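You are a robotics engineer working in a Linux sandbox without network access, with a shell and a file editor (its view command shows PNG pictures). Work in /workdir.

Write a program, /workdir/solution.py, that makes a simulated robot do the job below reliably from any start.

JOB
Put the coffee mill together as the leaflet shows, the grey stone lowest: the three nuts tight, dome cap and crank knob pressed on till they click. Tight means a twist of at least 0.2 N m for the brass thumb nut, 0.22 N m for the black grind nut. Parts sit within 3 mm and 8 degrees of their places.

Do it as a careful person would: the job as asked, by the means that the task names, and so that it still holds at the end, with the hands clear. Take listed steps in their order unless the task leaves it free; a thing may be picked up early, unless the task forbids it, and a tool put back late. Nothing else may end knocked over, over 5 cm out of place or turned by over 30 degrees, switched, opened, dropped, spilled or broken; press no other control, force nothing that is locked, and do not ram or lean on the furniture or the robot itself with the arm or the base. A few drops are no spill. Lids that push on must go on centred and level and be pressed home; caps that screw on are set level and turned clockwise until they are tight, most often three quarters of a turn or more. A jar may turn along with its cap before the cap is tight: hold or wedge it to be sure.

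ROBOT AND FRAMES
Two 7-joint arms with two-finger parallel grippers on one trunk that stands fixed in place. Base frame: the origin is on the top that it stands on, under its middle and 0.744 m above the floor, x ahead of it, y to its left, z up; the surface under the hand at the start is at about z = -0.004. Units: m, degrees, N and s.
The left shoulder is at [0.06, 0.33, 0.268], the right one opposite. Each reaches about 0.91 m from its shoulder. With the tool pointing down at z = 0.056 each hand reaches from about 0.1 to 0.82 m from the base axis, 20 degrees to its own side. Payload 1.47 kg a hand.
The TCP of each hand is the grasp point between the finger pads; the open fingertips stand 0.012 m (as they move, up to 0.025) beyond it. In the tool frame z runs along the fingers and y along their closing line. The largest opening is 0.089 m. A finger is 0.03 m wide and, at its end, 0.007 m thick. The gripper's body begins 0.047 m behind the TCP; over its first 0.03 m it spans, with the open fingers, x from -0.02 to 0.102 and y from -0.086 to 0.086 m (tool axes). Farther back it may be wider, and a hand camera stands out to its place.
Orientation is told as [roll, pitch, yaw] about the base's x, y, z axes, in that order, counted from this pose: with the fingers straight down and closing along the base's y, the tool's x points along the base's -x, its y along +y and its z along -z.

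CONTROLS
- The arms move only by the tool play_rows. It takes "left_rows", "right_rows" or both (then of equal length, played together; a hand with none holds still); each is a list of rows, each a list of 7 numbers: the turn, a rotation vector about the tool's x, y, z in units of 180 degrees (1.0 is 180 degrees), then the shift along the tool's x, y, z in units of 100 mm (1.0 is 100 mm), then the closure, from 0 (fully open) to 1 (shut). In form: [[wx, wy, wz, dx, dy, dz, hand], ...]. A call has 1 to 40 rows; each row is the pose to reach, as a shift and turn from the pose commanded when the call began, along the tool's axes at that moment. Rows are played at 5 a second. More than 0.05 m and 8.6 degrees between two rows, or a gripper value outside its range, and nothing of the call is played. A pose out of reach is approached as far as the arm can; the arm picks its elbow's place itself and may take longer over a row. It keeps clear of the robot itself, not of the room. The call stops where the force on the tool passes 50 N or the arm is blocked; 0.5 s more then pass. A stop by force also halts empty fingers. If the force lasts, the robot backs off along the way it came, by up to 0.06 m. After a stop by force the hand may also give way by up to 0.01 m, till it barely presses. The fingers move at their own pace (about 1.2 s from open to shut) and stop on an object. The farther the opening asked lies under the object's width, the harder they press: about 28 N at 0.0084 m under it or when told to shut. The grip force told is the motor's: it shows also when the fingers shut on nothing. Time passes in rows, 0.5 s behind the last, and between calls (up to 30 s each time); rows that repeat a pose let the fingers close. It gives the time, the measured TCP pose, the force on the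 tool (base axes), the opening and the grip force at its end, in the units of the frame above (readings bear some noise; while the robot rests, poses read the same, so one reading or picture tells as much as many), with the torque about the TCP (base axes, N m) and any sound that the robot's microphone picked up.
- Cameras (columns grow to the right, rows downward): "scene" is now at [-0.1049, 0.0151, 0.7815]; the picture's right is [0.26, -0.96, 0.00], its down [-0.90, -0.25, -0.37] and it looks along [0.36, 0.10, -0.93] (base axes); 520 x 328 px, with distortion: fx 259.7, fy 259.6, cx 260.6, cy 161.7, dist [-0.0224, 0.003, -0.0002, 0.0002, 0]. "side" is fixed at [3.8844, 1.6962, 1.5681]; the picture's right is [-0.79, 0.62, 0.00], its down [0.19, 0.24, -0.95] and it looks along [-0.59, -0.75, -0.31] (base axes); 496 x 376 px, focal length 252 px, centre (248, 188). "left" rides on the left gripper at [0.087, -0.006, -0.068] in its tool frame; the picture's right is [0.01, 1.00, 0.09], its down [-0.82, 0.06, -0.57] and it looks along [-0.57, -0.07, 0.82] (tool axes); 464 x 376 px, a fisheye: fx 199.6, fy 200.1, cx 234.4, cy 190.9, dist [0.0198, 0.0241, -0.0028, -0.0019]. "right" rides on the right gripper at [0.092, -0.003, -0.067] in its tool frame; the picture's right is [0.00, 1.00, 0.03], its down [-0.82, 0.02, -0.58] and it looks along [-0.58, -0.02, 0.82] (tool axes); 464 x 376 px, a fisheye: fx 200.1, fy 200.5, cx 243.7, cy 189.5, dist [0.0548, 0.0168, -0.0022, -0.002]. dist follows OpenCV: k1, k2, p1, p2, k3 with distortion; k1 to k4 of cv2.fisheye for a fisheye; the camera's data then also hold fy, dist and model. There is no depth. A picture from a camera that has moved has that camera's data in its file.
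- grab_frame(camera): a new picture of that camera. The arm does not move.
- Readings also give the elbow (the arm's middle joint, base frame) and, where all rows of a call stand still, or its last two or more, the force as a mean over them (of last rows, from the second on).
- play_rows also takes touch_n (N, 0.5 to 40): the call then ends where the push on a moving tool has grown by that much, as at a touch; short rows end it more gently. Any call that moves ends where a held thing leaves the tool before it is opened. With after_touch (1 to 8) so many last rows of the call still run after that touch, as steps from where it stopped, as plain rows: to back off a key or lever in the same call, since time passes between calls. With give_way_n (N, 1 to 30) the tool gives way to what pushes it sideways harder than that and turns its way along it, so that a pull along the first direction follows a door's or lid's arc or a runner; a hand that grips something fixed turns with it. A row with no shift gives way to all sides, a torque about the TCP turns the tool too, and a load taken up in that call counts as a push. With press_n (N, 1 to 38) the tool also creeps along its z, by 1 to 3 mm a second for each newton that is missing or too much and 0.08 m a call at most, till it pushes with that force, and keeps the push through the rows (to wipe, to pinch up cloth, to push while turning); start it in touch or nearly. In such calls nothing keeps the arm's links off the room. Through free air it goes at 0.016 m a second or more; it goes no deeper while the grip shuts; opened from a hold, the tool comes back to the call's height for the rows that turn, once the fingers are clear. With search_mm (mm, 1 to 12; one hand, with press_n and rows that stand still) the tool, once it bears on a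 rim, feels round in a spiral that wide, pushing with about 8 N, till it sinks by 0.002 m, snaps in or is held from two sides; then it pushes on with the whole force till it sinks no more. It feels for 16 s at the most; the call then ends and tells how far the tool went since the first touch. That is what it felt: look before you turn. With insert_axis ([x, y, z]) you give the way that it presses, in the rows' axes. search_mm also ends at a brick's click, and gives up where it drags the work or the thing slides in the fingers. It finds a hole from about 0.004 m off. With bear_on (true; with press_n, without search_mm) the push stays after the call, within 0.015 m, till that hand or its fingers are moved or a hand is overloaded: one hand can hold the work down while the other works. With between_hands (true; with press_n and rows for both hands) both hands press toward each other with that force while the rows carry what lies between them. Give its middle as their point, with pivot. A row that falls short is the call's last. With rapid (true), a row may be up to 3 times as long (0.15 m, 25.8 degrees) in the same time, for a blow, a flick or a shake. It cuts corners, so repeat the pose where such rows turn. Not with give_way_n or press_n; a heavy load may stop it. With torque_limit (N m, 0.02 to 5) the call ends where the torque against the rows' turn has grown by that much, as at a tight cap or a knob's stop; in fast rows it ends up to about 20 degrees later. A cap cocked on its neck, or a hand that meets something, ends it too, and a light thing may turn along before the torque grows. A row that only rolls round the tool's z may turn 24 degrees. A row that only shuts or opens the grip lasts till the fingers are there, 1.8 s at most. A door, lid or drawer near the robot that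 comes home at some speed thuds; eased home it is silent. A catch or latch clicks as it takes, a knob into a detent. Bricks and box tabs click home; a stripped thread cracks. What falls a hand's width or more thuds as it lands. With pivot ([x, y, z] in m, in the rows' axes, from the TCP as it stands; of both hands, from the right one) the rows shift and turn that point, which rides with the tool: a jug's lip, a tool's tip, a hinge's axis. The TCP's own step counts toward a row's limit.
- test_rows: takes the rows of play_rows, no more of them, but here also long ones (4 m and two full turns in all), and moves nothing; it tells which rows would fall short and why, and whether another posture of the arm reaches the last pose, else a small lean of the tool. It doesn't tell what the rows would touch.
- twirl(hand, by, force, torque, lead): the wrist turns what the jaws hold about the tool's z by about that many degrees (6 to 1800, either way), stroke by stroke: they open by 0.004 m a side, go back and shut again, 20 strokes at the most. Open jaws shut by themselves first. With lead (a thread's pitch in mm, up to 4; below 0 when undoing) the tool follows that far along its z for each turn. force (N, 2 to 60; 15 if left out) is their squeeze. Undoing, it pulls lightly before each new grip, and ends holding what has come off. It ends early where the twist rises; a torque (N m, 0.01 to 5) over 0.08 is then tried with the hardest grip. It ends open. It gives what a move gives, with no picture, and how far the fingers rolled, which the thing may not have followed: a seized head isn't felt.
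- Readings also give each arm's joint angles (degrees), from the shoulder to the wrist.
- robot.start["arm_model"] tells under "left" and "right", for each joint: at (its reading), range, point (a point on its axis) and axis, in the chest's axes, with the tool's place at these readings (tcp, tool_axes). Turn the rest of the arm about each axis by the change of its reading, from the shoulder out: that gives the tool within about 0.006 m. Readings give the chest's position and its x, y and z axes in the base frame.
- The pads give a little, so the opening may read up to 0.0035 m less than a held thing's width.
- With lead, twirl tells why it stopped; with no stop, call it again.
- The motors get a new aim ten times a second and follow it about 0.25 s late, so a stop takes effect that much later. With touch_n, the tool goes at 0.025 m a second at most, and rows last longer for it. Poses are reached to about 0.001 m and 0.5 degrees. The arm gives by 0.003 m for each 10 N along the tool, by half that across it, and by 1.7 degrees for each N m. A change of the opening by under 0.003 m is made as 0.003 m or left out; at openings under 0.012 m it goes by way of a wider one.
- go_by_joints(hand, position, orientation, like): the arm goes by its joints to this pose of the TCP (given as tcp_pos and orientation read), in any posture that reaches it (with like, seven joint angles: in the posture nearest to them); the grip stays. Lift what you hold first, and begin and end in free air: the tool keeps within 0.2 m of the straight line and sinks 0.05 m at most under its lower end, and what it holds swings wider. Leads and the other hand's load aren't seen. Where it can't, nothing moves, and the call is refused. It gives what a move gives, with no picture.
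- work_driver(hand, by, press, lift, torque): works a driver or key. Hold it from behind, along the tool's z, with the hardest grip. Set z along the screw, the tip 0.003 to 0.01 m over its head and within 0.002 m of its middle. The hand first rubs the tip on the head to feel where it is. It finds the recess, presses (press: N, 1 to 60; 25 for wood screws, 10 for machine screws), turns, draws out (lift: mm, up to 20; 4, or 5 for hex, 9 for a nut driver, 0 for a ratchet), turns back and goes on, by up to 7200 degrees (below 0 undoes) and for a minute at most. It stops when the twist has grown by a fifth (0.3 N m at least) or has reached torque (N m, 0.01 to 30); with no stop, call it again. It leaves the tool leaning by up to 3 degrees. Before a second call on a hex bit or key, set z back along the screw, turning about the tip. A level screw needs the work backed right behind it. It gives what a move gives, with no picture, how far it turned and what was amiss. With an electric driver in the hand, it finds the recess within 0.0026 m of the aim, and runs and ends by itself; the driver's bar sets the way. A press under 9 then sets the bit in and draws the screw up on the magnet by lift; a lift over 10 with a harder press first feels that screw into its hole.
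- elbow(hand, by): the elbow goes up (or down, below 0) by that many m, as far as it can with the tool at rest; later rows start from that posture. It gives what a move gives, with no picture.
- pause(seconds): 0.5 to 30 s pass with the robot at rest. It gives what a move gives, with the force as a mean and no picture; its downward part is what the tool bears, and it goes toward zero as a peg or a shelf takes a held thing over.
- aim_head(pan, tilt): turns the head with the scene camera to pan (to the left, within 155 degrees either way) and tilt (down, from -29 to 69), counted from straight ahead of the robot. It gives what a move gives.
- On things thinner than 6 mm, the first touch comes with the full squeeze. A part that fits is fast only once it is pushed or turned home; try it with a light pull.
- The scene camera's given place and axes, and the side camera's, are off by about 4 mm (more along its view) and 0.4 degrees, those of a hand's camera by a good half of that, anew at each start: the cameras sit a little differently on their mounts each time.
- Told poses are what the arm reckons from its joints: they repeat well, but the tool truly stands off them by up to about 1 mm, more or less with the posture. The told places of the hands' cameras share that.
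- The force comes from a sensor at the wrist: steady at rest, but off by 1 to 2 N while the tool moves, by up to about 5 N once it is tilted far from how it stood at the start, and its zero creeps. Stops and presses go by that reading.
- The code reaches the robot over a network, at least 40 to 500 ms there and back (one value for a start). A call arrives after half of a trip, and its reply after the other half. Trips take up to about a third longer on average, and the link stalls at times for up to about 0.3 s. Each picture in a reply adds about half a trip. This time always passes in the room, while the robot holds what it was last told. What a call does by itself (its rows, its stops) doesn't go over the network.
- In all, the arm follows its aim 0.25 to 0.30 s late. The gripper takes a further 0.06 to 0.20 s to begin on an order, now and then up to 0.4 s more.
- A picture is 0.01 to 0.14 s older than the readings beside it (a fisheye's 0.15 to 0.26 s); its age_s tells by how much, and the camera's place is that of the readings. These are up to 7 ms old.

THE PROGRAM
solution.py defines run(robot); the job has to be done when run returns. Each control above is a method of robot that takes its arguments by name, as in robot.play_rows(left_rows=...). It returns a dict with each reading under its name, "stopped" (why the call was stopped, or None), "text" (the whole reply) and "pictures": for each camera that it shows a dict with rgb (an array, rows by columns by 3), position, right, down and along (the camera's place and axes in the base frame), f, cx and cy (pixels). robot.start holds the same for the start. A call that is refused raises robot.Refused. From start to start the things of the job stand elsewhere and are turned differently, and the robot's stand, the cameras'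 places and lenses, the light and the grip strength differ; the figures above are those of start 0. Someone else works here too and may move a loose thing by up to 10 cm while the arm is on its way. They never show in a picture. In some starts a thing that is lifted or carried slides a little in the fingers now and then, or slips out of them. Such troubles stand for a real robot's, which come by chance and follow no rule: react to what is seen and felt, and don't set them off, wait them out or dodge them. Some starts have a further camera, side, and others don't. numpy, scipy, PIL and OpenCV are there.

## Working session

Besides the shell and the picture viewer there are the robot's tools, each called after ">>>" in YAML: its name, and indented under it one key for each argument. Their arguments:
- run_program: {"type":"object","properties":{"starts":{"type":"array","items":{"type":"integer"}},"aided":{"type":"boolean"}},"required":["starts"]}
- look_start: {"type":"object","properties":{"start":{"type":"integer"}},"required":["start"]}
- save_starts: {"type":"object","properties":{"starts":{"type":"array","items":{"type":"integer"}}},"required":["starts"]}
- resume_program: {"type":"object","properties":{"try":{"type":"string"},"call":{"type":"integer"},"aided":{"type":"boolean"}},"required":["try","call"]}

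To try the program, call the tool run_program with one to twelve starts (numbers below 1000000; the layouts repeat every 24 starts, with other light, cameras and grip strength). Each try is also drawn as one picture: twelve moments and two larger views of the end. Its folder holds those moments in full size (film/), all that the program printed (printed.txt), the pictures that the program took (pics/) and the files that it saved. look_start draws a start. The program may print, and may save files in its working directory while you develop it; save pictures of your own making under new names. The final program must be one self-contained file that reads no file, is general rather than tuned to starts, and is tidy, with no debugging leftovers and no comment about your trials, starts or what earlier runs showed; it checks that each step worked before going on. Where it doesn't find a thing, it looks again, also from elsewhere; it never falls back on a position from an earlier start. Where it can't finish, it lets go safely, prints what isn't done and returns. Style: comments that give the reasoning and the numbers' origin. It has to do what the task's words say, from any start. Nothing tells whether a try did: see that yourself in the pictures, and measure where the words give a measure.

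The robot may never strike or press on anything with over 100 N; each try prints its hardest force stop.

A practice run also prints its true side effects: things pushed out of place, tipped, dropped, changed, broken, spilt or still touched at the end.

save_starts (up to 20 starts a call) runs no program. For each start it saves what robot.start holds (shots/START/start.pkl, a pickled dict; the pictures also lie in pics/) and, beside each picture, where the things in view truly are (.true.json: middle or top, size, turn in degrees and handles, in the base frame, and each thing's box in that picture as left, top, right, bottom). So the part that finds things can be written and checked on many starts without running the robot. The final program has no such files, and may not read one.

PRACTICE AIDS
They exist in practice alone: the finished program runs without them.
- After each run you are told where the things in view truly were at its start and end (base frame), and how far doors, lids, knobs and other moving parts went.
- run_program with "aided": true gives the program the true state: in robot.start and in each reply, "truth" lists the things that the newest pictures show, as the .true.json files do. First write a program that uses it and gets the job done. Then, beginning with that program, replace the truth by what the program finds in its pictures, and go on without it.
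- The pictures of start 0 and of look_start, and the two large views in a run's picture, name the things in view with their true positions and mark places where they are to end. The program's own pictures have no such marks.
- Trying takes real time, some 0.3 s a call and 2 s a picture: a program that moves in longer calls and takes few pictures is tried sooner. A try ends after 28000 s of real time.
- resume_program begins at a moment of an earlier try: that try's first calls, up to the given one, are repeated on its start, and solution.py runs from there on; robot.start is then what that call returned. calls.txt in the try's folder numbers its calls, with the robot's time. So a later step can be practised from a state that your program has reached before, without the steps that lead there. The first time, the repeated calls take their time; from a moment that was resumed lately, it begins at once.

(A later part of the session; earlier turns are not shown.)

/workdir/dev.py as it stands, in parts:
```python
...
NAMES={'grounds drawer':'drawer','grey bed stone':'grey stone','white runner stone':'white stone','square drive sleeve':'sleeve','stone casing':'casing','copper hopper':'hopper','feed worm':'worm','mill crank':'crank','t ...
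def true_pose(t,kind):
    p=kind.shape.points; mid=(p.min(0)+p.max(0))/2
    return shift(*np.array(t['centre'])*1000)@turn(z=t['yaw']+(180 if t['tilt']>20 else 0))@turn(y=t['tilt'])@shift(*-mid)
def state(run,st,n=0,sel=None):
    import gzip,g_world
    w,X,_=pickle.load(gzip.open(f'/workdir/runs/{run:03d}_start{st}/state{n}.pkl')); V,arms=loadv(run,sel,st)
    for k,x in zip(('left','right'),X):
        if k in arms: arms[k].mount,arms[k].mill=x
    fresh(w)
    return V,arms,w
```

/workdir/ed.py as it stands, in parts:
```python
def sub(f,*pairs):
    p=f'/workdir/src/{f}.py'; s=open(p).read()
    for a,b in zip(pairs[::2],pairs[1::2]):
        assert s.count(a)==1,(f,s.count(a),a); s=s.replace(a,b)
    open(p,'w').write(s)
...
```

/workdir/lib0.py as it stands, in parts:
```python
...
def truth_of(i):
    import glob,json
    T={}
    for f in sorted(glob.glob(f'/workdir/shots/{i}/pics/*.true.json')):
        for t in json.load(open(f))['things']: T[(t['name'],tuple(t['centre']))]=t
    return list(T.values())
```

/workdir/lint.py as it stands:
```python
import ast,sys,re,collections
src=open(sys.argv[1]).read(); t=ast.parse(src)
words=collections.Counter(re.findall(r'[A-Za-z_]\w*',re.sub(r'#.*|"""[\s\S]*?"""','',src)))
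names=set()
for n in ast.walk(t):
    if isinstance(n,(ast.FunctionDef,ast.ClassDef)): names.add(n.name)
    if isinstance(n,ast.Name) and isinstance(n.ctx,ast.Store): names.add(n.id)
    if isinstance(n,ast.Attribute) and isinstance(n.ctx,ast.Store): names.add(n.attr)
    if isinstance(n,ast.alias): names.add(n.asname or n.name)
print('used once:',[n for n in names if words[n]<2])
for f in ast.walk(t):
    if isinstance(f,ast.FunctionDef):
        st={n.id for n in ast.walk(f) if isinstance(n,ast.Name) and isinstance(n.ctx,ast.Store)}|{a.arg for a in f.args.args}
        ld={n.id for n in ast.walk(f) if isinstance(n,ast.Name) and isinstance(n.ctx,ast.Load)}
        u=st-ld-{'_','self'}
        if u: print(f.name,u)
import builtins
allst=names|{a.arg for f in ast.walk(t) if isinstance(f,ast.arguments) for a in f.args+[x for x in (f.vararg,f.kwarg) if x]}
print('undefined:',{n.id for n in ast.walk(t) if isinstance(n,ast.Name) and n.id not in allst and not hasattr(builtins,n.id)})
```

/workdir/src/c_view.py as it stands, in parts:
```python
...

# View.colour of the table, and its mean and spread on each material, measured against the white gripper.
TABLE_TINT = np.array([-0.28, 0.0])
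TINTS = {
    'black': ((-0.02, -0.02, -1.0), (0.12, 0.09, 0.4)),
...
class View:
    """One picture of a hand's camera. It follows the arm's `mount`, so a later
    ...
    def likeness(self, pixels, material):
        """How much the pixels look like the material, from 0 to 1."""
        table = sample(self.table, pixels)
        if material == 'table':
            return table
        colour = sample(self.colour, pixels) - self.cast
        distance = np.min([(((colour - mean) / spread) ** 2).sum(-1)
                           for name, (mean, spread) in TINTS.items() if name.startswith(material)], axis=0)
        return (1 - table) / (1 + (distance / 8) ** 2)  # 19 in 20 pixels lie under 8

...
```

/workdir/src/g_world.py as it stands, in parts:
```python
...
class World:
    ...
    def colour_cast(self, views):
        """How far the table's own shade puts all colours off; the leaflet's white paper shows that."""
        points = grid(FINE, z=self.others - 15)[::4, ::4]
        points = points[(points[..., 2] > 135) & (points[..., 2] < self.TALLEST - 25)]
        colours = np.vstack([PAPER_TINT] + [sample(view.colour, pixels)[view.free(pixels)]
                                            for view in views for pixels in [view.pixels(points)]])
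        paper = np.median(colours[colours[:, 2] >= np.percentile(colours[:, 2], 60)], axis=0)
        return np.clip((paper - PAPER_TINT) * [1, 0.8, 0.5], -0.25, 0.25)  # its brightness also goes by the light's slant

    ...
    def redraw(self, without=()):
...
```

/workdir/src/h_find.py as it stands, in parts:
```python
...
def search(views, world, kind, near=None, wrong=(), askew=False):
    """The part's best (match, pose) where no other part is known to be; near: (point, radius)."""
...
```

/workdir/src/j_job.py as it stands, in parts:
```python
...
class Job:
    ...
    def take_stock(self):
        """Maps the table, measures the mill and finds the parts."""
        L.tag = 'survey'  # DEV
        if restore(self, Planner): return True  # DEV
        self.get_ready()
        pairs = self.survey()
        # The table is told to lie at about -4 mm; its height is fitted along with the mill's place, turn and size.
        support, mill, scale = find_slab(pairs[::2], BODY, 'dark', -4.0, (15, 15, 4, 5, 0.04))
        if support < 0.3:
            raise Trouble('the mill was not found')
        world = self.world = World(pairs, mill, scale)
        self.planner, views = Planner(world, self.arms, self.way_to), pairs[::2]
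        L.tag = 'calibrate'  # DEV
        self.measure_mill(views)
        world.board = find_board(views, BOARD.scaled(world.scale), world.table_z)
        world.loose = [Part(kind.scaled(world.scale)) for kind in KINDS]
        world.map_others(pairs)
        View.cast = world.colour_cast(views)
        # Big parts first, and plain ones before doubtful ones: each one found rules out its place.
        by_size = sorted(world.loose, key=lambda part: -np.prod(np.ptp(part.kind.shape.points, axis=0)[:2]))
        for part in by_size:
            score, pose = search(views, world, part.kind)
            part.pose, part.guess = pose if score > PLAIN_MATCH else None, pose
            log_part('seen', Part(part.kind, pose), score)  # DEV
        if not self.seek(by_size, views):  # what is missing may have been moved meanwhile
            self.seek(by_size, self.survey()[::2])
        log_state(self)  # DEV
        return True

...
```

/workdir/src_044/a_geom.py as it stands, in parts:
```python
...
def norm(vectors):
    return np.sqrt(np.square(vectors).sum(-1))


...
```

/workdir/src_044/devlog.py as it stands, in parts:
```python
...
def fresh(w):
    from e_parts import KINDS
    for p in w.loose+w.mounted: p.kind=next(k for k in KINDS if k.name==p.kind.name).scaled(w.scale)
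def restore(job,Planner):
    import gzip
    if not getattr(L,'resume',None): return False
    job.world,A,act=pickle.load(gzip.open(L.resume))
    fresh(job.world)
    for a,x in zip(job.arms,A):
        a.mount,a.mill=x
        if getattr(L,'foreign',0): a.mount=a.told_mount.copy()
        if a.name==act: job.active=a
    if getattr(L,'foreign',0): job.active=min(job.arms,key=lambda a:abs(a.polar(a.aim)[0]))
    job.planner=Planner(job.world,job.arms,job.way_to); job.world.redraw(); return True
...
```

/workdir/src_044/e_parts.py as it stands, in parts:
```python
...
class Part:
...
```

```bash
cd /workdir && cat dev.py | cut -c1-200 | head -70; grep -n "class Arm" -A28 src/d_arm.py; cat t41.py; sed -n 35,48p src/devlog.py | cut -c1-220
```

```text
import sys; sys.path.insert(0,'/workdir/src'); sys.path.insert(0,'/workdir')
from c_view import *
import pickle, lib0, time
from lib0 import wr,tile
np.set_printoptions(suppress=True,linewidth=170,precision=2)
class FakeArm:
    def __init__(s,p):
        T=np.eye(4); T[:3,:3]=p['R']; T[:3,3]=p['tcp']*1000
        s.told_mount=inverse(T)@View(p).told; s.mount=s.told_mount.copy(); s.opening=88.8
def load(f):
    S=pickle.load(open(f,'rb')); arms={}; V=[]
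    for p in S:
        if p['cam'] in('left','right'):
            a=arms.setdefault(p['cam'],FakeArm(p)); a.opening=p['opening']*1000
        else: a=None
        v=View(p,a); v.p=p; V.append(v)
    return V,arms
def gam(im,g=.65): return ((im/255)**g*255).astype(np.uint8)
def overlay(view,items,n=390,pad=1.25,full=False):
    """items: (shape,to_camera,blockers)"""
    tr=[trace(view,*it) for it in items]; px=np.vstack([t.pixels for t in tr]+[np.zeros((0,2))])
    if full or len(px)<2: c=np.array(view.rgb.shape[1::-1])/2; h=c[0]
    else: c=(px.min(0)+px.max(0))/2; h=max((px.max(0)-px.min(0)).max()/2*pad,14)
    k=n/2/h; M=np.array([[k,0,n/2-k*c[0]],[0,k,n/2-k*c[1]]])
    im=gam(cv2.warpAffine(view.rgb,M,(n,n),flags=cv2.INTER_CUBIC))
    m=cv2.warpAffine(view.valid,M,(n,n),flags=0); im[(m>0)&(cv2.erode(m,np.ones((3,3)))==0)]=(0,0,255)
    for q in px: cv2.circle(im,tuple(((q*k+M[:,2])*16).round().astype(int)),16,(0,255,0),-1,cv2.LINE_AA,4)
    return im
def label(im,t):
    im=np.ascontiguousarray(im)
    for i,l in enumerate(t.split('\n')):
        cv2.putText(im,l,(2,12+13*i),0,0.42,(0,0,0),3); cv2.putText(im,l,(2,12+13*i),0,0.42,(255,255,0),1)
    return im
def fitdims(make,sights,d0,spread,reaches=(4,3,3,2,2,1.5,1.5,1.5)):
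    """make(d)->Shape; sights(values,shape); fits dims + pose. dims by edge-normal displacement."""
    names=list(d0); d=np.array([d0[k] for k in names],float); dd0=d.copy(); spread=np.array(spread,float); values=np.zeros(len(spread))
    from scipy.spatial import cKDTree
    for reach in reaches:
        shape=make(**dict(zip(names,d))); D=[]
        for i in range(len(d)):
            e=d.copy(); e[i]+=0.02; s2=make(**dict(zip(names,e)))
            f=lambda s:np.c_[s.edge,np.abs(s.tangent)*30,(s.face_a+s.face_b)*30]
            j=cKDTree(f(s2)).query(f(shape))[1]; m=s2.edge[j]-shape.edge; m-=shape.tangent*(m*shape.tangent).sum(1)[:,None]; m[norm(m)>0.06]=0; D.append(m)
        normal=np.diag(np.r_[spread**-2,np.ones(len(d))/9]); gradient=-np.r_[values/spread**2,(d-dd0)/9]; res=[]
        nudged=[sights(values+s,shape) for s in np.diag(spread*.01)]
        for k,(view,sh,tc,bl) in enumerate(sights(values,shape)):
            found=trace(view,sh,tc,bl)
            if len(found.index)<4: continue
            offset,strength=nearest_edges(view,found,reach); E=sh.edge[found.index]
            moved=np.array([apply(o[k][2],E) for o in nudged]+[apply(tc,E+m[found.index]) for m in D])
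            rates=((view.project(moved)-found.pixels)*found.normals).sum(2).T/np.r_[spread*.01,np.full(len(d),.02)]
            w=found.weights*strength/(1+(offset/(.35*reach))**2)/.16
            normal=normal+rates.T@(rates*w[:,None]); gradient=gradient+rates.T@(w*offset); res.append(np.median(abs(offset[strength>.5])))
        st=np.linalg.solve(normal,gradient); values+=st[:len(values)]; d+=st[len(values):]
    se=np.sqrt(np.diag(np.linalg.inv(normal)))
    print(' pose',values,'res',np.array(res)); print('  ',', '.join(f'{k}={v:.2f}({e:.2f})' for k,v,e in zip(names,d,se[len(values):])))
    return values,dict(zip(names,d))
class A: pass
def loadv(run,sel=None,start="*"):
    import glob
    f=open(glob.glob(f'/workdir/runs/{run:03d}_start{start}/views.pkl')[0],'rb'); V=[]; arms={}; i=-1
    while True:
        try: d=pickle.load(f); i+=1
        except EOFError: break
        if sel is not None and i not in sel: V.append(None); continue
        a=arms.setdefault(d['arm'],A()); a.name=d['arm']; a.told_mount=d['told_mount']; a.mount=d['mount']; a.opening=d['opening']; T=d['told']
        a.outward=1 if a.name=='left' else -1; a.shoulder=np.array([60,330.*a.outward,268])
        v=View(dict(rgb=d['rgb'],right=T[:3,0],down=T[:3,1],along=T[:3,2],position=T[:3,3]/1000,f=d['focal'][0],fy=d['focal'][1],cx=d['centre'][0],cy=d['centre'][1],dist=d['dist'][:4],model='fisheye')
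    return V,arms
def plane(v,P,w,h,res,grid=10):
43:class Arm:
44-    """One arm with its gripper and camera, kept with its elbow up."""
45-
46-    # From robot.start["arm_model"]: shoulder to elbow and elbow to wrist (each bent
47-    # away from its joint's axis), the wrist's side offset, and wrist to TCP.
48-    UPPER_ARM, UPPER_ARM_BEND, FOREARM, FOREARM_BEND = 297.7, 10.16, 351.2, 12.75
49-    WRIST_OFFSET, HAND = 76.0, 247.0
50-
51-    def __init__(self, robot, name):
52-        self.robot, self.name = robot, name
53-        self.outward = 1 if name == 'left' else -1
54-        self.shoulder = np.array([60.0, 330.0 * self.outward, 268.0])
55-        self.reply = robot.pause(seconds=0.5)
56-        self.closure = max(0.0, 1 - self.opening / FULL_OPENING)
57-        self.told_mount = inverse(self.tool) @ camera_pose(self._picture())
58-        self.mount = self.told_mount.copy()
59-        self.mill = None  # the mill's pose as this arm reckons it
60-        self.aim = self.tool  # the commanded pose, from which rows count
61-        self.clicks = 0  # how many were heard during its moves
62-
63-    def reading(self, name):
64-        return np.array(self.reply[f'{self.name}_{name}'], float)
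65-
66-    @property
67-    def tool(self):
68-        roll, pitch, yaw = self.reading('orientation')
69-        return shift(*self.reading('tcp_pos') * 1000) @ turn(z=yaw) @ turn(y=pitch) @ turn(x=roll) @ turn(y=180)
70-
71-    @property
from dev import *
from j_job import *
import sys
for a in sys.argv[2:]:
    run,st=map(int,a.split(':')); name=sys.argv[1]
    V,arms,w=state(run,st,0,range(0,36,2)); part=next(p for p in w.loose if p.kind.name==name); part.pose=part.guess=None; w.redraw(); k=part.kind
    t=[t for t in lib0.truth_of(st%24) if NAMES.get(t['name'])==name][0]; c=Part(k,true_pose(t,k)).middle
    s,p=search(V[:36:2],w,k); s2,p2=search(V[:36:2],w,k,None,[Part(k,p)])
    print(a,round(s,2),(Part(k,p).middle-c)[:2].round(),'next',round(s2,2))
def log_part(what,part,score):
    log(what,part.kind.name,f'{score:.2f}',None if part.pose is None else part.middle.round(),versus(part.kind,part.pose))
def log_held(job,arm,what,old=None):
    part,hold=job.load
    log(what,part.kind.name,f'w{arm.opening-part.kind.width:.1f}',*([versus(part.kind,arm.tool@inverse(hold),arm.tool),'| was',versus(part.kind,arm.tool@inverse(old),arm.tool)] if old is not None else []))
def log_state(job):
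    w=copy.copy(job.world); w.charts=w.ground=w.fixed=None
    log(f'STATE call {L.calls} mounted {len(w.mounted)} t{max(a.reply["clock"] for a in job.arms)} r{time.time()-L.t0:.0f} cpu{time.process_time():.0f}')
    import gzip
    if L.on: pickle.dump((w,[(a.mount,a.mill) for a in job.arms],job.active and job.active.name),gzip.open(f'state{len(w.mounted)}.pkl','wb',1))
def fresh(w):
    from e_parts import KINDS
    for p in w.loose+w.mounted: p.kind=next(k for k in KINDS if k.name==p.kind.name).scaled(w.scale)
def restore(job,Planner):
```

```bash
cd /workdir && cat > e1.py <<'EOF'
from ed import *
sub('c_view', "TABLE_TINT = np.array([-0.28, 0.0])\nTINTS", "TABLE_TINT, PAPER_TINT = np.array([-0.28, 0.0]), np.array([0.02, -0.01, 0.63])\nTINTS",
 "# View.colour of the table, and its mean and spread on each material, measured against the white gripper.",
 "# View.colour of the table and of paper, and its mean and spread on each material, measured against the white gripper.",
 "- self.cast", "- self.arm.cast")
sub('d_arm', "        self.mill = None  # the mill's", "        self.cast = np.zeros(3)  # by which the colours in its pictures are off\n        self.mill = None  # the mill's")
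sub('g_world', "        return np.clip((paper - PAPER_TINT) * [1, 0.8, 0.5], -0.25, 0.25)  # its brightness also goes by the light's slant",
 "        # Its brightness, and less so its blue, also go by how the light falls on it, and so count in part only.\n        return np.clip((paper - PAPER_TINT) * [1, 0.8, 0.5], -0.25, 0.25)")
sub('j_job', "        View.cast = world.colour_cast(views)\n", "        self.arms[0].cast = self.arms[1].cast = world.colour_cast(views)\n        log('cast', self.arms[0].cast.round(2))  # DEV\n")
EOF
cat ed.py; python e1.py; grep -n "def state" -A14 dev.py | cut -c1-240; grep -n "def map_others" -A40 src/g_world.py
```

```text
def sub(f,*pairs):
    p=f'/workdir/src/{f}.py'; s=open(p).read()
    for a,b in zip(pairs[::2],pairs[1::2]):
        assert s.count(a)==1,(f,s.count(a),a); s=s.replace(a,b)
    open(p,'w').write(s)
def cut(f,a,b,new):
    p=f'/workdir/src/{f}.py'; s=open(p).read(); i=s.index(a); j=s.index(b,i) if b else len(s)
    open(p,'w').write(s[:i]+new+s[j:])
81:def state(run,st,n=0,sel=None):
82-    import gzip,g_world
83-    w,X,_=pickle.load(gzip.open(f'/workdir/runs/{run:03d}_start{st}/state{n}.pkl')); V,arms=loadv(run,sel,st)
84-    for k,x in zip(('left','right'),X):
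85-        if k in arms: arms[k].mount,arms[k].mill=x
86-    fresh(w)
87-    return V,arms,w
55:    def map_others(self, views):
56-        self.others = self._other_things(views)
57-        self.redraw()
58-        self.others = np.maximum(self.others, np.where(self._unseen(views[::2]), self.TALLEST, self.NOTHING))
59-        self.redraw()
60-
61-    @property
62-    def table_z(self):
63-        return self.mill[2, 3]
64-
65-    def _table_top(self, views):
66-        blue = (mosaic(views, grid(z=self.table_z), 'table') > 0.6).astype(np.uint8)
67-        labels, _ = ndimage.label(cv2.erode(blue, disc(3)))
68-        sizes = np.bincount(labels[labels > 0])
69-        patches = np.argwhere(sizes[labels] > sizes.max() / 10)  # the things on it cut it up
70-        return cv2.fillConvexPoly(np.zeros_like(blue), cv2.convexHull(patches[:, ::-1].astype(np.int32)), 1) > 0
71-
72-    def _other_things(self, views):
73-        """The leaflet, the pot and the like: all that is taller or bulkier than a part."""
74-        heights = stereo_heights(views)
75-        known = draw(np.full_like(heights, self.NOTHING), ROBOT)
76-        for shape, pose in self.fixtures():
77-            draw(known, shape.corners, shift(z=40) @ pose)  # with the parts that stand on them
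78-        heights[cv2.dilate(known, disc(6)) > 30] = self.NOTHING
79-        x, y, _ = grid().T
80-        heights[(np.hypot(x - 60, np.abs(y) - 330).T < 155) & (heights > 130)] = self.NOTHING  # the shoulders' links
81-        heights = cv2.morphologyEx(heights, cv2.MORPH_CLOSE, disc(2))
82-
83-        # The leaflet is known by its slope of 60 degrees. Parts lie close by it, so its blurred
84-        # rim is trimmed where the table shows through; a green pot would vanish that way.
85-        slopes = np.stack(np.gradient(cv2.GaussianBlur(heights, (0, 0), 1.5), COARSE), axis=-1)
86-        leaflet = ndimage.binary_opening((heights > 50) & (np.abs(norm(slopes) - 1.8) < 0.8), disc(5))
87-        downhill, rim = -unit(slopes[leaflet].sum(0)), ndimage.binary_dilation(leaflet, disc(12))
88-        for _ in range(10):
89-            tops = [view.pixels(grid(z=heights)[rim]) for view in views[::2]]
90-            heights[rim] -= 10 * (sum(view.free(pixels) & (view.likeness(pixels, 'table') > 0.8)
91-                                      for view, pixels in zip(views[::2], tops)) > 1)
92-
93-        labels, _ = ndimage.label(heights > self.table_z + 60)
94-        tall = (labels > 0) & ((np.bincount(labels.ravel())[labels] * COARSE ** 2 > 65 ** 2)
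95-                               | np.isin(labels, labels[heights > self.table_z + 120]))
```

```bash
cd /workdir && python - <<'EOF'
s=open('dev.py').read()
s=s.replace("class A: pass","class A: cast=np.zeros(3)").replace("class FakeArm:\n","class FakeArm:\n    cast=np.zeros(3)\n")
s=s.replace("    fresh(w)\n    return V,arms,w","    fresh(w)\n    if CAST and all(v is not None for v in V[:36:2]):\n        c=w.colour_cast(V[:36:2])\n        for a in arms.values(): a.cast=c\n    return V,arms,w")
s=s.replace("def state(","import os; CAST=not os.environ.get('NOCAST')\ndef state(")
open('dev.py','w').write(s)
EOF
cat > t42.py <<'EOF'
from dev import *
from j_job import *
import sys
# survey search of all parts with and without cast
for a in sys.argv[1:]:
    run,st=map(int,a.split(':'))
    V,arms,w=state(run,st,0,range(0,36,2)); cast=arms['left'].cast.copy(); out=[]
    for part in list(w.loose):
        k=part.kind; keep=part.pose
        if k.name in ON_BOARD: continue
        part.pose=part.guess=None; w.redraw()
        r=[]
        for c in (np.zeros(3),cast):
            for x in arms.values(): x.cast=c
            s,p=search(V[:36:2],w,k); ok=keep is not None and norm((Part(k,p).middle-Part(k,keep).middle)[:2])<15
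            if keep is None:
                t=[t for t in lib0.truth_of(st%24) if NAMES.get(t['name'])==k.name][0]; ok=norm((Part(k,p).middle-Part(k,true_pose(t,k)).middle)[:2])<15
            r.append(f"{s:.2f}{'' if ok else 'X'}")
        part.pose=keep; out.append(k.name[:6]+' '+'>'.join(r))
    print(a,cast.round(2),', '.join(out),flush=True)
EOF
(timeout 550 python t42.py 46:407 46:403 46:400 46:392 > /tmp/o1 2>&1 &  timeout 550 python t42.py 46:384 46:386 46:388 46:389 > /tmp/o2 2>&1; wait); cat /tmp/o1 /tmp/o2 | cut -c1-420
```

```text
46:407 [0.18 0.07 0.02] drawer 0.57>0.64, grey s 0.30>0.54, white  0.45X>0.80X, casing 0.68>0.75, hopper 0.69>0.79, thumb  0.49>0.81, thumb  0.31>0.68, worm 0.41>0.54, crank 0.38>0.63, spacer 0.71>0.68, grind  0.63>0.71, cap 0.54>0.68, knob 0.40>0.40
46:403 [-0.03  0.04 -0.08] drawer 0.62>0.63, grey s 0.55>0.57, white  0.68>0.69, casing 0.63>0.67, hopper 0.70>0.72, thumb  0.78>0.77, thumb  0.76>0.75, worm 0.41>0.46, crank 0.70>0.70, spacer 0.55>0.55, grind  0.61>0.62, cap 0.52>0.54, knob 0.41>0.42
46:400 [-0.02 -0.02  0.11] drawer 0.64>0.63, grey s 0.63>0.63, white  0.79>0.81, casing 0.86>0.86, hopper 0.77>0.77, thumb  0.80>0.79, thumb  0.81>0.80, worm 0.63>0.61, crank 0.55>0.54, spacer 0.62>0.62, grind  0.64>0.64, cap 0.61>0.60, knob 0.46>0.46
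46:392 [-0.01 -0.01  0.  ] drawer 0.62>0.62, grey s 0.60>0.60, white  0.69>0.69, casing 0.66>0.66, hopper 0.73>0.73, thumb  0.77>0.76, thumb  0.82>0.81, worm 0.63>0.63, crank 0.65>0.64, spacer 0.68>0.69, grind  0.67>0.66, cap 0.49>0.48, knob 0.47>0.47
46:384 [ 0.02  0.03 -0.17] drawer 0.68>0.68, grey s 0.54>0.56, white  0.74>0.75, casing 0.69>0.68, hopper 0.61>0.56, thumb  0.73>0.72, thumb  0.69>0.68, worm 0.55>0.58, crank 0.66>0.67, spacer 0.68>0.67, grind  0.54>0.53, cap 0.50>0.51, knob 0.45>0.45
46:386 [-0.05  0.05  0.02] drawer 0.63>0.61, grey s 0.55>0.55, white  0.65>0.67, casing 0.62>0.64, hopper 0.81>0.82, thumb  0.86>0.85, thumb  0.84>0.81, worm 0.51>0.52, crank 0.70>0.67, spacer 0.79>0.78, grind  0.59>0.57, cap 0.68>0.67, knob 0.42>0.43
46:388 [ 0.04 -0.03 -0.05] drawer 0.60>0.60, grey s 0.59>0.60, white  0.82>0.82, casing 0.77>0.75, hopper 0.71>0.64, thumb  0.86>0.86, thumb  0.46>0.45, worm 0.59>0.57, crank 0.66>0.66, spacer 0.70>0.66, grind  0.69>0.70, cap 0.57X>0.59, knob 0.41>0.41
46:389 [-0.03  0.05 -0.07] drawer 0.64>0.65, grey s 0.60>0.59, white  0.68>0.69, casing 0.62>0.66, hopper 0.81>0.80, thumb  0.79>0.79, thumb  0.84>0.84, worm 0.45>0.51, crank 0.67>0.66, spacer 0.69>0.70, grind  0.70>0.67, cap 0.63>0.64, knob 0.47>0.46
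```

```bash
cd /workdir && python t41.py "white stone" 46:407; grep -n "white stone" runs/046_start407/printed.txt | head -8 | cut -c1-200; python - <<'EOF'
from dev import *
from j_job import *
print([t['centre'] for t in lib0.truth_of(23) if NAMES.get(t['name'])=='white stone'])
EOF
```

```text
46:407 0.8 [0. 0.] next 0.07
1:Stopped at the white stone: it was not found. Not done: white stone, casing, hopper, thumb nut, thumb nut, worm, crank, washer, spacer, grind nut, cap, knob, setting of the crank.
[[0.044, -0.1, 0.003]]
```

```bash
cd /workdir && python - <<'EOF'
s=open('src/devlog.py').read()
s=s.replace("[(a.mount,a.mill) for a in job.arms],job.active","[(a.mount,a.mill) for a in job.arms],job.active")
s=s.replace("    w=copy.copy(job.world); w.charts=w.ground=w.fixed=None\n","    w=copy.copy(job.world); w.charts=w.ground=w.fixed=None; w.devcast=job.arms[0].cast\n")
s=s.replace("        a.mount,a.mill=x\n","        a.mount,a.mill=x; a.cast=getattr(job.world,'devcast',np.zeros(3))\n")
open('src/devlog.py','w').write(s)
EOF
python build.py /tmp/c.py && python lint.py /tmp/c.py; cat solution.py; df -h /workdir | tail -1; du -sh runs
```

```text
2395 lines; longest 120
used once: []
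undefined: {'refusal', 'trouble'}
import sys; sys.path.insert(0,'/workdir/src')
from j_job import *
/dev/vda        252G   17G   65G  21% /
15G	runs
```

>>> run_program:
  starts: [408,409,410,411,412,413,414,415]
  aided: true

```text
start 408: the program ran to its end; ended at 2216 s after 1593 calls; force stops 0; side effects: none; picture: runs/047_start408/film.png
truly, at the start (base frame, m): grounds drawer middle [0.03, 0.137, 0.014], turned -44.0 degrees; grey bed stone middle [-0.015, -0.097, 0.005], turned 36.0 degrees; white runner stone middle [0.15, 0.463, 0.005], turned -73.0 degrees; square drive sleeve middle [0.235, 0.304, 0.046], turned 166.0 degrees; stone casing middle [0.107, -0.01, 0.015], turned 44.0 degrees; copper hopper middle [0.268, -0.067, 0.015], turned -117.0 degrees; feed worm middle [0.376, -0.14, 0.022], turned -53.0 degrees; mill crank middle [0.123, -0.184, 0.007], turned -41.0 degrees; thrust washer middle [0.256, 0.373, 0.015], turned 87.0 degrees; red spacer middle [0.41, 0.212, 0.003], turned 33.0 degrees; brass thumb nut middle [0.485, 0.557, 0.004], turned 91.0 degrees; brass thumb nut middle [0.335, 0.452, 0.004], turned 96.0 degrees; black grind nut middle [0.22, -0.278, 0.003], turned -83.0 degrees; dome cap middle [0.09, 0.219, 0.005], turned 165.0 degrees; crank knob middle [0.323, 0.198, 0.01], turned -141.0 degrees; parts board middle [0.255, 0.423, 0.01], turned 90.0 degrees
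truly, at the end (base frame, m): grounds drawer middle [0.21, 0.149, 0.022], turned 86.0 degrees; white runner stone middle [0.187, 0.151, 0.085], turned 174.0 degrees; stone casing middle [0.187, 0.15, 0.079], turned 14.0 degrees; copper hopper middle [0.186, 0.152, 0.117], turned -94.0 degrees; feed worm middle [0.188, 0.151, 0.119], turned 87.0 degrees; mill crank middle [0.189, 0.175, 0.155], turned 86.0 degrees; thrust washer middle [0.187, 0.151, 0.16], turned 65.0 degrees; brass thumb nut middle [0.193, 0.222, 0.109], turned -158.0 degrees; brass thumb nut middle [0.182, 0.079, 0.109], turned -54.0 degrees; black grind nut middle [0.187, 0.151, 0.181], turned 108.0 degrees; dome cap middle [0.187, 0.151, 0.199], turned 76.0 degrees; crank knob middle [0.193, 0.23, 0.169], turned 36.0 degrees; coffee pot middle [-0.169, 0.704, 0.092], turned 105.0 degrees; nail brush middle [-0.241, -0.77, 0.012], turned 111.0 degrees

start 409: the program ran to its end; ended at 1890 s after 1157 calls; force stops 0; side effects: none; picture: runs/047_start409/film.png
truly, at the start (base frame, m): grounds drawer middle [0.222, 0.549, 0.012], turned 35.0 degrees; grey bed stone middle [0.436, 0.273, 0.004], turned 40.0 degrees; white runner stone middle [0.348, 0.378, 0.004], turned 18.0 degrees; square drive sleeve middle [0.262, 0.034, 0.042], turned 46.0 degrees; stone casing middle [0.251, 0.365, 0.014], turned -24.0 degrees; copper hopper middle [0.42, 0.647, 0.014], turned 141.0 degrees; feed worm middle [0.422, 0.437, 0.02], turned 65.0 degrees; mill crank middle [0.436, 0.019, 0.006], turned 113.0 degrees; thrust washer middle [0.259, -0.025, 0.013], turned -73.0 degrees; red spacer middle [0.429, 0.105, 0.002], turned -103.0 degrees; brass thumb nut middle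 [0.59, -0.064, 0.003], turned -156.0 degrees; brass thumb nut middle [0.066, 0.193, 0.003], turned 170.0 degrees; black grind nut middle [0.492, 0.515, 0.002], turned -135.0 degrees; dome cap middle [0.34, -0.05, 0.004], turned -3.0 degrees; crank knob middle [0.545, 0.01, 0.009], turned -96.0 degrees; parts board middle [0.263, -0.074, 0.009], turned -83.0 degrees
truly, at the end (base frame, m): grounds drawer middle [0.309, 0.228, 0.02], turned -91.0 degrees; stone casing middle [0.33, 0.227, 0.073], turned -174.0 degrees; copper hopper middle [0.331, 0.227, 0.109], turned 90.0 degrees; feed worm middle [0.331, 0.227, 0.111], turned -90.0 degrees; mill crank middle [0.331, 0.204, 0.145], turned -90.0 degrees; thrust washer middle [0.33, 0.227, 0.15], turned -75.0 degrees; brass thumb nut middle [0.331, 0.295, 0.102], turned 87.0 degrees; brass thumb nut middle [0.33, 0.16, 0.102], turned -82.0 degrees; black grind nut middle [0.331, 0.227, 0.169], turned -15.0 degrees; dome cap middle [0.331, 0.227, 0.186], turned -3.0 degrees; crank knob middle [0.33, 0.153, 0.158], turned -60.0 degrees

start 410: the program ran to its end; ended at 628 s after 412 calls; force stops 0; side effects: none; picture: runs/047_start410/film.png
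truly, at the start (base frame, m): grounds drawer middle [0.432, 0.369, 0.014], turned 53.0 degrees; grey bed stone middle [0.284, 0.393, 0.005], turned 10.0 degrees; white runner stone middle [0.188, 0.327, 0.005], turned 119.0 degrees; square drive sleeve middle [0.285, 0.066, 0.047], turned 41.0 degrees; stone casing middle [0.195, 0.246, 0.016], turned -146.0 degrees; copper hopper middle [0.56, 0.514, 0.016], turned -101.0 degrees; feed worm middle [0.201, 0.552, 0.022], turned -180.0 degrees; mill crank middle [0.405, -0.069, 0.008], turned 170.0 degrees; thrust washer middle [0.262, 0.006, 0.015], turned -119.0 degrees; red spacer middle [0.348, 0.048, 0.003], turned -135.0 degrees; brass thumb nut middle [0.104, -0.098, 0.005], turned -24.0 degrees; brass thumb nut middle [0.196, 0.145, 0.005], turned 85.0 degrees; black grind nut middle [0.441, 0.127, 0.004], turned 161.0 degrees; dome cap middle [0.503, 0.133, 0.005], turned 104.0 degrees; crank knob middle [0.481, -0.181, 0.01], turned -177.0 degrees; parts board middle [0.256, -0.045, 0.011], turned -97.0 degrees
truly, at the end (base frame, m): grounds drawer middle [0.432, 0.369, 0.014], turned 53.0 degrees; grey bed stone middle [0.284, 0.393, 0.005], turned 10.0 degrees; white runner stone middle [0.188, 0.327, 0.005], turned 118.0 degrees; square drive sleeve middle [0.285, 0.066, 0.047], turned 41.0 degrees; stone casing middle [0.195, 0.246, 0.016], turned -146.0 degrees; copper hopper middle [0.56, 0.514, 0.016], turned -101.0 degrees; feed worm middle [0.201, 0.552, 0.022], turned -180.0 degrees; mill crank middle [0.405, -0.069, 0.008], turned 170.0 degrees; thrust washer middle [0.262, 0.006, 0.015], turned -119.0 degrees; red spacer middle [0.348, 0.048, 0.003], turned -135.0 degrees; brass thumb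 nut middle [0.104, -0.098, 0.005], turned -24.0 degrees; brass thumb nut middle [0.196, 0.145, 0.005], turned 85.0 degrees; black grind nut middle [0.441, 0.127, 0.004], turned 161.0 degrees; dome cap middle [0.503, 0.133, 0.005], turned 104.0 degrees; crank knob middle [0.481, -0.181, 0.01], turned -177.0 degrees; parts board middle [0.256, -0.045, 0.011], turned -97.0 degrees
Stopped at the drawer: the arm fell short. Not done: drawer, grey stone, sleeve, white stone, casing, hopper, thumb nut, thumb nut, worm, crank, washer, spacer, grind nut, cap, knob, setting of the crank.

start 411: the program ran to its end; ended at 2210 s after 1408 calls; force stops 0; side effects: none; picture: runs/047_start411/film.png
truly, at the start (base frame, m): grounds drawer middle [0.358, -0.273, 0.017], turned -125.0 degrees; grey bed stone middle [0.487, 0.474, 0.008], turned 38.0 degrees; white runner stone middle [0.421, 0.379, 0.008], turned 179.0 degrees; square drive sleeve middle [0.182, 0.075, 0.048], turned -68.0 degrees; stone casing middle [0.34, 0.507, 0.018], turned -92.0 degrees; copper hopper middle [0.591, 0.407, 0.018], turned -110.0 degrees; feed worm middle [0.392, 0.281, 0.024], turned -131.0 degrees; mill crank middle [0.238, 0.313, 0.011], turned 34.0 degrees; thrust washer middle [0.188, 0.015, 0.018], turned -82.0 degrees; red spacer middle [0.459, 0.018, 0.006], turned -161.0 degrees; brass thumb nut middle [0.517, -0.054, 0.007], turned 123.0 degrees; brass thumb nut middle [0.137, -0.217, 0.007], turned -122.0 degrees; black grind nut middle [0.383, -0.034, 0.006], turned -19.0 degrees; dome cap middle [0.48, -0.148, 0.008], turned 2.0 degrees; crank knob middle [0.567, 0.234, 0.013], turned -96.0 degrees
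truly, at the end (base frame, m): grounds drawer middle [0.355, 0.158, 0.025], turned -96.0 degrees; white runner stone middle [0.377, 0.156, 0.086], turned 82.0 degrees; stone casing middle [0.378, 0.156, 0.08], turned -137.0 degrees; copper hopper middle [0.377, 0.156, 0.117], turned 84.0 degrees; feed worm middle [0.377, 0.156, 0.118], turned 85.0 degrees; mill crank middle [0.375, 0.133, 0.154], turned -96.0 degrees; brass thumb nut middle [0.37, 0.087, 0.109], turned -17.0 degrees; brass thumb nut middle [0.385, 0.225, 0.109], turned -154.0 degrees; black grind nut middle [0.377, 0.156, 0.179], turned -95.0 degrees; dome cap middle [0.377, 0.156, 0.196], turned -13.0 degrees; crank knob middle [0.369, 0.08, 0.168], turned -134.0 degrees

start 412: the program ran to its end; ended at 1747 s after 1320 calls; force stops 0; side effects: none; picture: runs/047_start412/film.png
truly, at the start (base frame, m): grounds drawer middle [0.246, 0.598, 0.008], turned 5.0 degrees; grey bed stone middle [0.392, 0.398, 0.0], turned -60.0 degrees; white runner stone middle [0.528, 0.359, 0.0], turned -157.0 degrees; square drive sleeve middle [0.277, 0.021, 0.038], turned 64.0 degrees; stone casing middle [0.13, 0.128, 0.01], turned 12.0 degrees; copper hopper middle [0.424, 0.546, 0.01], turned 49.0 degrees; feed worm middle [0.235, 0.358, 0.016], turned -148.0 degrees; mill crank middle [0.17, 0.248, 0.002], turned -173.0 degrees; thrust washer middle [0.283, -0.017, 0.009], turned 98.0 degrees; red spacer middle [0.407, -0.082, -0.002], turned 64.0 degrees; brass thumb nut middle [0.391, 0.041, -0.001], turned -97.0 degrees; brass thumb nut middle [0.226, 0.124, 0.003], turned 85.0 degrees; black grind nut middle [0.091, 0.028, -0.002], turned -35.0 degrees; dome cap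 middle [0.215, 0.072, 0.0], turned -14.0 degrees; crank knob middle [0.458, 0.137, 0.005], turned -99.0 degrees; parts board middle [0.291, -0.065, 0.005], turned -84.0 degrees
truly, at the end (base frame, m): grounds drawer middle [0.33, 0.2, 0.016], turned -94.0 degrees; stone casing middle [0.351, 0.198, 0.069], turned 12.0 degrees; copper hopper middle [0.351, 0.199, 0.105], turned 85.0 degrees; feed worm middle [0.352, 0.198, 0.106], turned 87.0 degrees; mill crank middle [0.35, 0.175, 0.14], turned -94.0 degrees; brass thumb nut middle [0.346, 0.131, 0.097], turned 152.0 degrees; brass thumb nut middle [0.357, 0.265, 0.097], turned 124.0 degrees; black grind nut middle [0.351, 0.198, 0.165], turned 129.0 degrees; dome cap middle [0.351, 0.198, 0.181], turned -75.0 degrees; crank knob middle [0.346, 0.125, 0.154], turned -39.0 degrees

start 413: the program ran to its end; ended at 1621 s after 1168 calls; force stops 0; side effects: none; picture: runs/047_start413/film.png
truly, at the start (base frame, m): grounds drawer middle [0.475, -0.081, 0.014], turned -157.0 degrees; grey bed stone middle [0.371, 0.098, 0.006], turned 161.0 degrees; white runner stone middle [0.038, 0.184, 0.006], turned 49.0 degrees; square drive sleeve middle [0.423, -0.281, 0.043], turned -8.0 degrees; stone casing middle [0.193, -0.2, 0.015], turned -147.0 degrees; copper hopper middle [0.191, 0.085, 0.015], turned -99.0 degrees; feed worm middle [0.003, 0.109, 0.021], turned -47.0 degrees; mill crank middle [0.58, -0.307, 0.008], turned 148.0 degrees; thrust washer middle [0.442, -0.309, 0.015], turned -40.0 degrees; red spacer middle [0.559, -0.167, 0.004], turned -103.0 degrees; brass thumb nut middle [0.527, -0.044, 0.005], turned -122.0 degrees; brass thumb nut middle [0.632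, -0.396, 0.005], turned 157.0 degrees; black grind nut middle [0.294, -0.397, 0.004], turned 136.0 degrees; dome cap middle [0.437, 0.039, 0.006], turned 119.0 degrees; crank knob middle [0.638, -0.196, 0.01], turned 84.0 degrees; parts board middle [0.479, -0.339, 0.011], turned -40.0 degrees
truly, at the end (base frame, m): grounds drawer middle [0.324, -0.125, 0.022], turned -46.0 degrees; grey bed stone middle [0.339, -0.11, 0.064], turned -136.0 degrees; square drive sleeve middle [0.339, -0.11, 0.109], turned 137.0 degrees; stone casing middle [0.339, -0.111, 0.073], turned -101.0 degrees; copper hopper middle [0.339, -0.11, 0.108], turned -46.0 degrees; feed worm middle [0.339, -0.11, 0.11], turned -45.0 degrees; mill crank middle [0.355, -0.126, 0.143], turned -46.0 degrees; thrust washer middle [0.339, -0.11, 0.148], turned -57.0 degrees; brass thumb nut middle [0.293, -0.063, 0.101], turned 108.0 degrees; brass thumb nut middle [0.385, -0.158, 0.101], turned -46.0 degrees; black grind nut middle [0.339, -0.11, 0.167], turned -47.0 degrees; dome cap middle [0.339, -0.11, 0.183], turned 165.0 degrees; crank knob middle [0.389, -0.162, 0.156], turned -165.0 degrees; corner post middle [-0.345, 0.733, 0.061], turned 44.0 degrees; corner post middle [-0.382, 0.771, 0.061], turned 44.0 degrees

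start 414: the program ran to its end; ended at 1667 s after 1198 calls; force stops 0; side effects: none; picture: runs/047_start414/film.png
truly, at the start (base frame, m): grounds drawer middle [0.451, 0.281, 0.007], turned -146.0 degrees; grey bed stone middle [0.358, 0.625, -0.001], turned 63.0 degrees; white runner stone middle [0.272, 0.534, -0.001], turned -140.0 degrees; square drive sleeve middle [0.206, 0.129, 0.036], turned 125.0 degrees; stone casing middle [0.431, 0.108, 0.009], turned 85.0 degrees; copper hopper middle [0.48, 0.438, 0.009], turned -109.0 degrees; feed worm middle [0.416, 0.506, 0.014], turned 17.0 degrees; mill crank middle [0.574, -0.126, 0.001], turned 37.0 degrees; thrust washer middle [0.201, 0.06, 0.008], turned 121.0 degrees; red spacer middle [0.406, 0.051, -0.003], turned 133.0 degrees; brass thumb nut middle [0.307, -0.178, -0.001], turned 83.0 degrees; brass thumb nut middle [0.342, 0.008, -0.001], turned -58.0 degrees; black grind nut middle [0.358, -0.185, -0.002], turned -56.0 degrees; dome cap middle [0.363, 0.055, -0.001], turned -75.0 degrees; crank knob middle [0.344, -0.05, 0.004], turned 48.0 degrees; parts board middle [0.218, 0.016, 0.004], turned -75.0 degrees
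truly, at the end (base frame, m): grounds drawer middle [0.326, 0.219, 0.015], turned -95.0 degrees; stone casing middle [0.347, 0.216, 0.066], turned 101.0 degrees; copper hopper middle [0.346, 0.216, 0.1], turned -95.0 degrees; feed worm middle [0.346, 0.216, 0.102], turned -5.0 degrees; mill crank middle [0.344, 0.193, 0.135], turned -96.0 degrees; thrust washer middle [0.346, 0.216, 0.139], turned 17.0 degrees; brass thumb nut middle [0.352, 0.281, 0.093], turned 9.0 degrees; brass thumb nut middle [0.341, 0.152, 0.093], turned 110.0 degrees; black grind nut middle [0.346, 0.216, 0.158], turned 52.0 degrees; dome cap middle [0.346, 0.216, 0.174], turned 0.0 degrees; crank knob middle [0.339, 0.145, 0.147], turned -62.0 degrees

start 415: the program ran to its end; ended at 1649 s after 1152 calls; force stops 0; side effects: none; picture: runs/047_start415/film.png
truly, at the start (base frame, m): grounds drawer middle [0.422, 0.173, 0.006], turned -100.0 degrees; grey bed stone middle [0.369, 0.4, -0.002], turned -157.0 degrees; white runner stone middle [0.174, 0.628, -0.002], turned -10.0 degrees; square drive sleeve middle [0.169, -0.021, 0.034], turned 140.0 degrees; stone casing middle [0.08, 0.443, 0.008], turned -40.0 degrees; copper hopper middle [0.401, 0.521, 0.008], turned 173.0 degrees; feed worm middle [0.146, 0.544, 0.013], turned 129.0 degrees; mill crank middle [0.493, -0.174, 0.001], turned 9.0 degrees; thrust washer middle [0.166, -0.08, 0.007], turned -111.0 degrees; red spacer middle [0.141, 0.111, -0.003], turned 172.0 degrees; brass thumb nut middle [0.097, 0.107, -0.002], turned 119.0 degrees; brass thumb nut middle [0.132, 0.055, -0.002], turned 98.0 degrees; black grind nut middle [0.296, -0.014, -0.003], turned 67.0 degrees; dome cap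 middle [0.374, 0.093, -0.002], turned 100.0 degrees; crank knob middle [0.286, -0.166, 0.003], turned -111.0 degrees; leaflet middle [0.592, 0.087, 0.124], turned -90.0 degrees
truly, at the end (base frame, m): grounds drawer middle [0.245, 0.15, 0.014], turned -94.0 degrees; white runner stone middle [0.265, 0.149, 0.069], turned -94.0 degrees; square drive sleeve middle [0.265, 0.149, 0.097], turned -91.0 degrees; stone casing middle [0.266, 0.149, 0.063], turned 156.0 degrees; copper hopper middle [0.265, 0.149, 0.097], turned -94.0 degrees; feed worm middle [0.265, 0.148, 0.098], turned 86.0 degrees; mill crank middle [0.263, 0.127, 0.13], turned -95.0 degrees; red spacer middle [0.265, 0.149, 0.142], turned -101.0 degrees; brass thumb nut middle [0.261, 0.086, 0.09], turned -136.0 degrees; brass thumb nut middle [0.269, 0.212, 0.09], turned -20.0 degrees; black grind nut middle [0.265, 0.149, 0.153], turned 31.0 degrees; dome cap middle [0.265, 0.149, 0.169], turned 159.0 degrees; crank knob middle [0.26, 0.079, 0.143], turned -106.0 degrees
```

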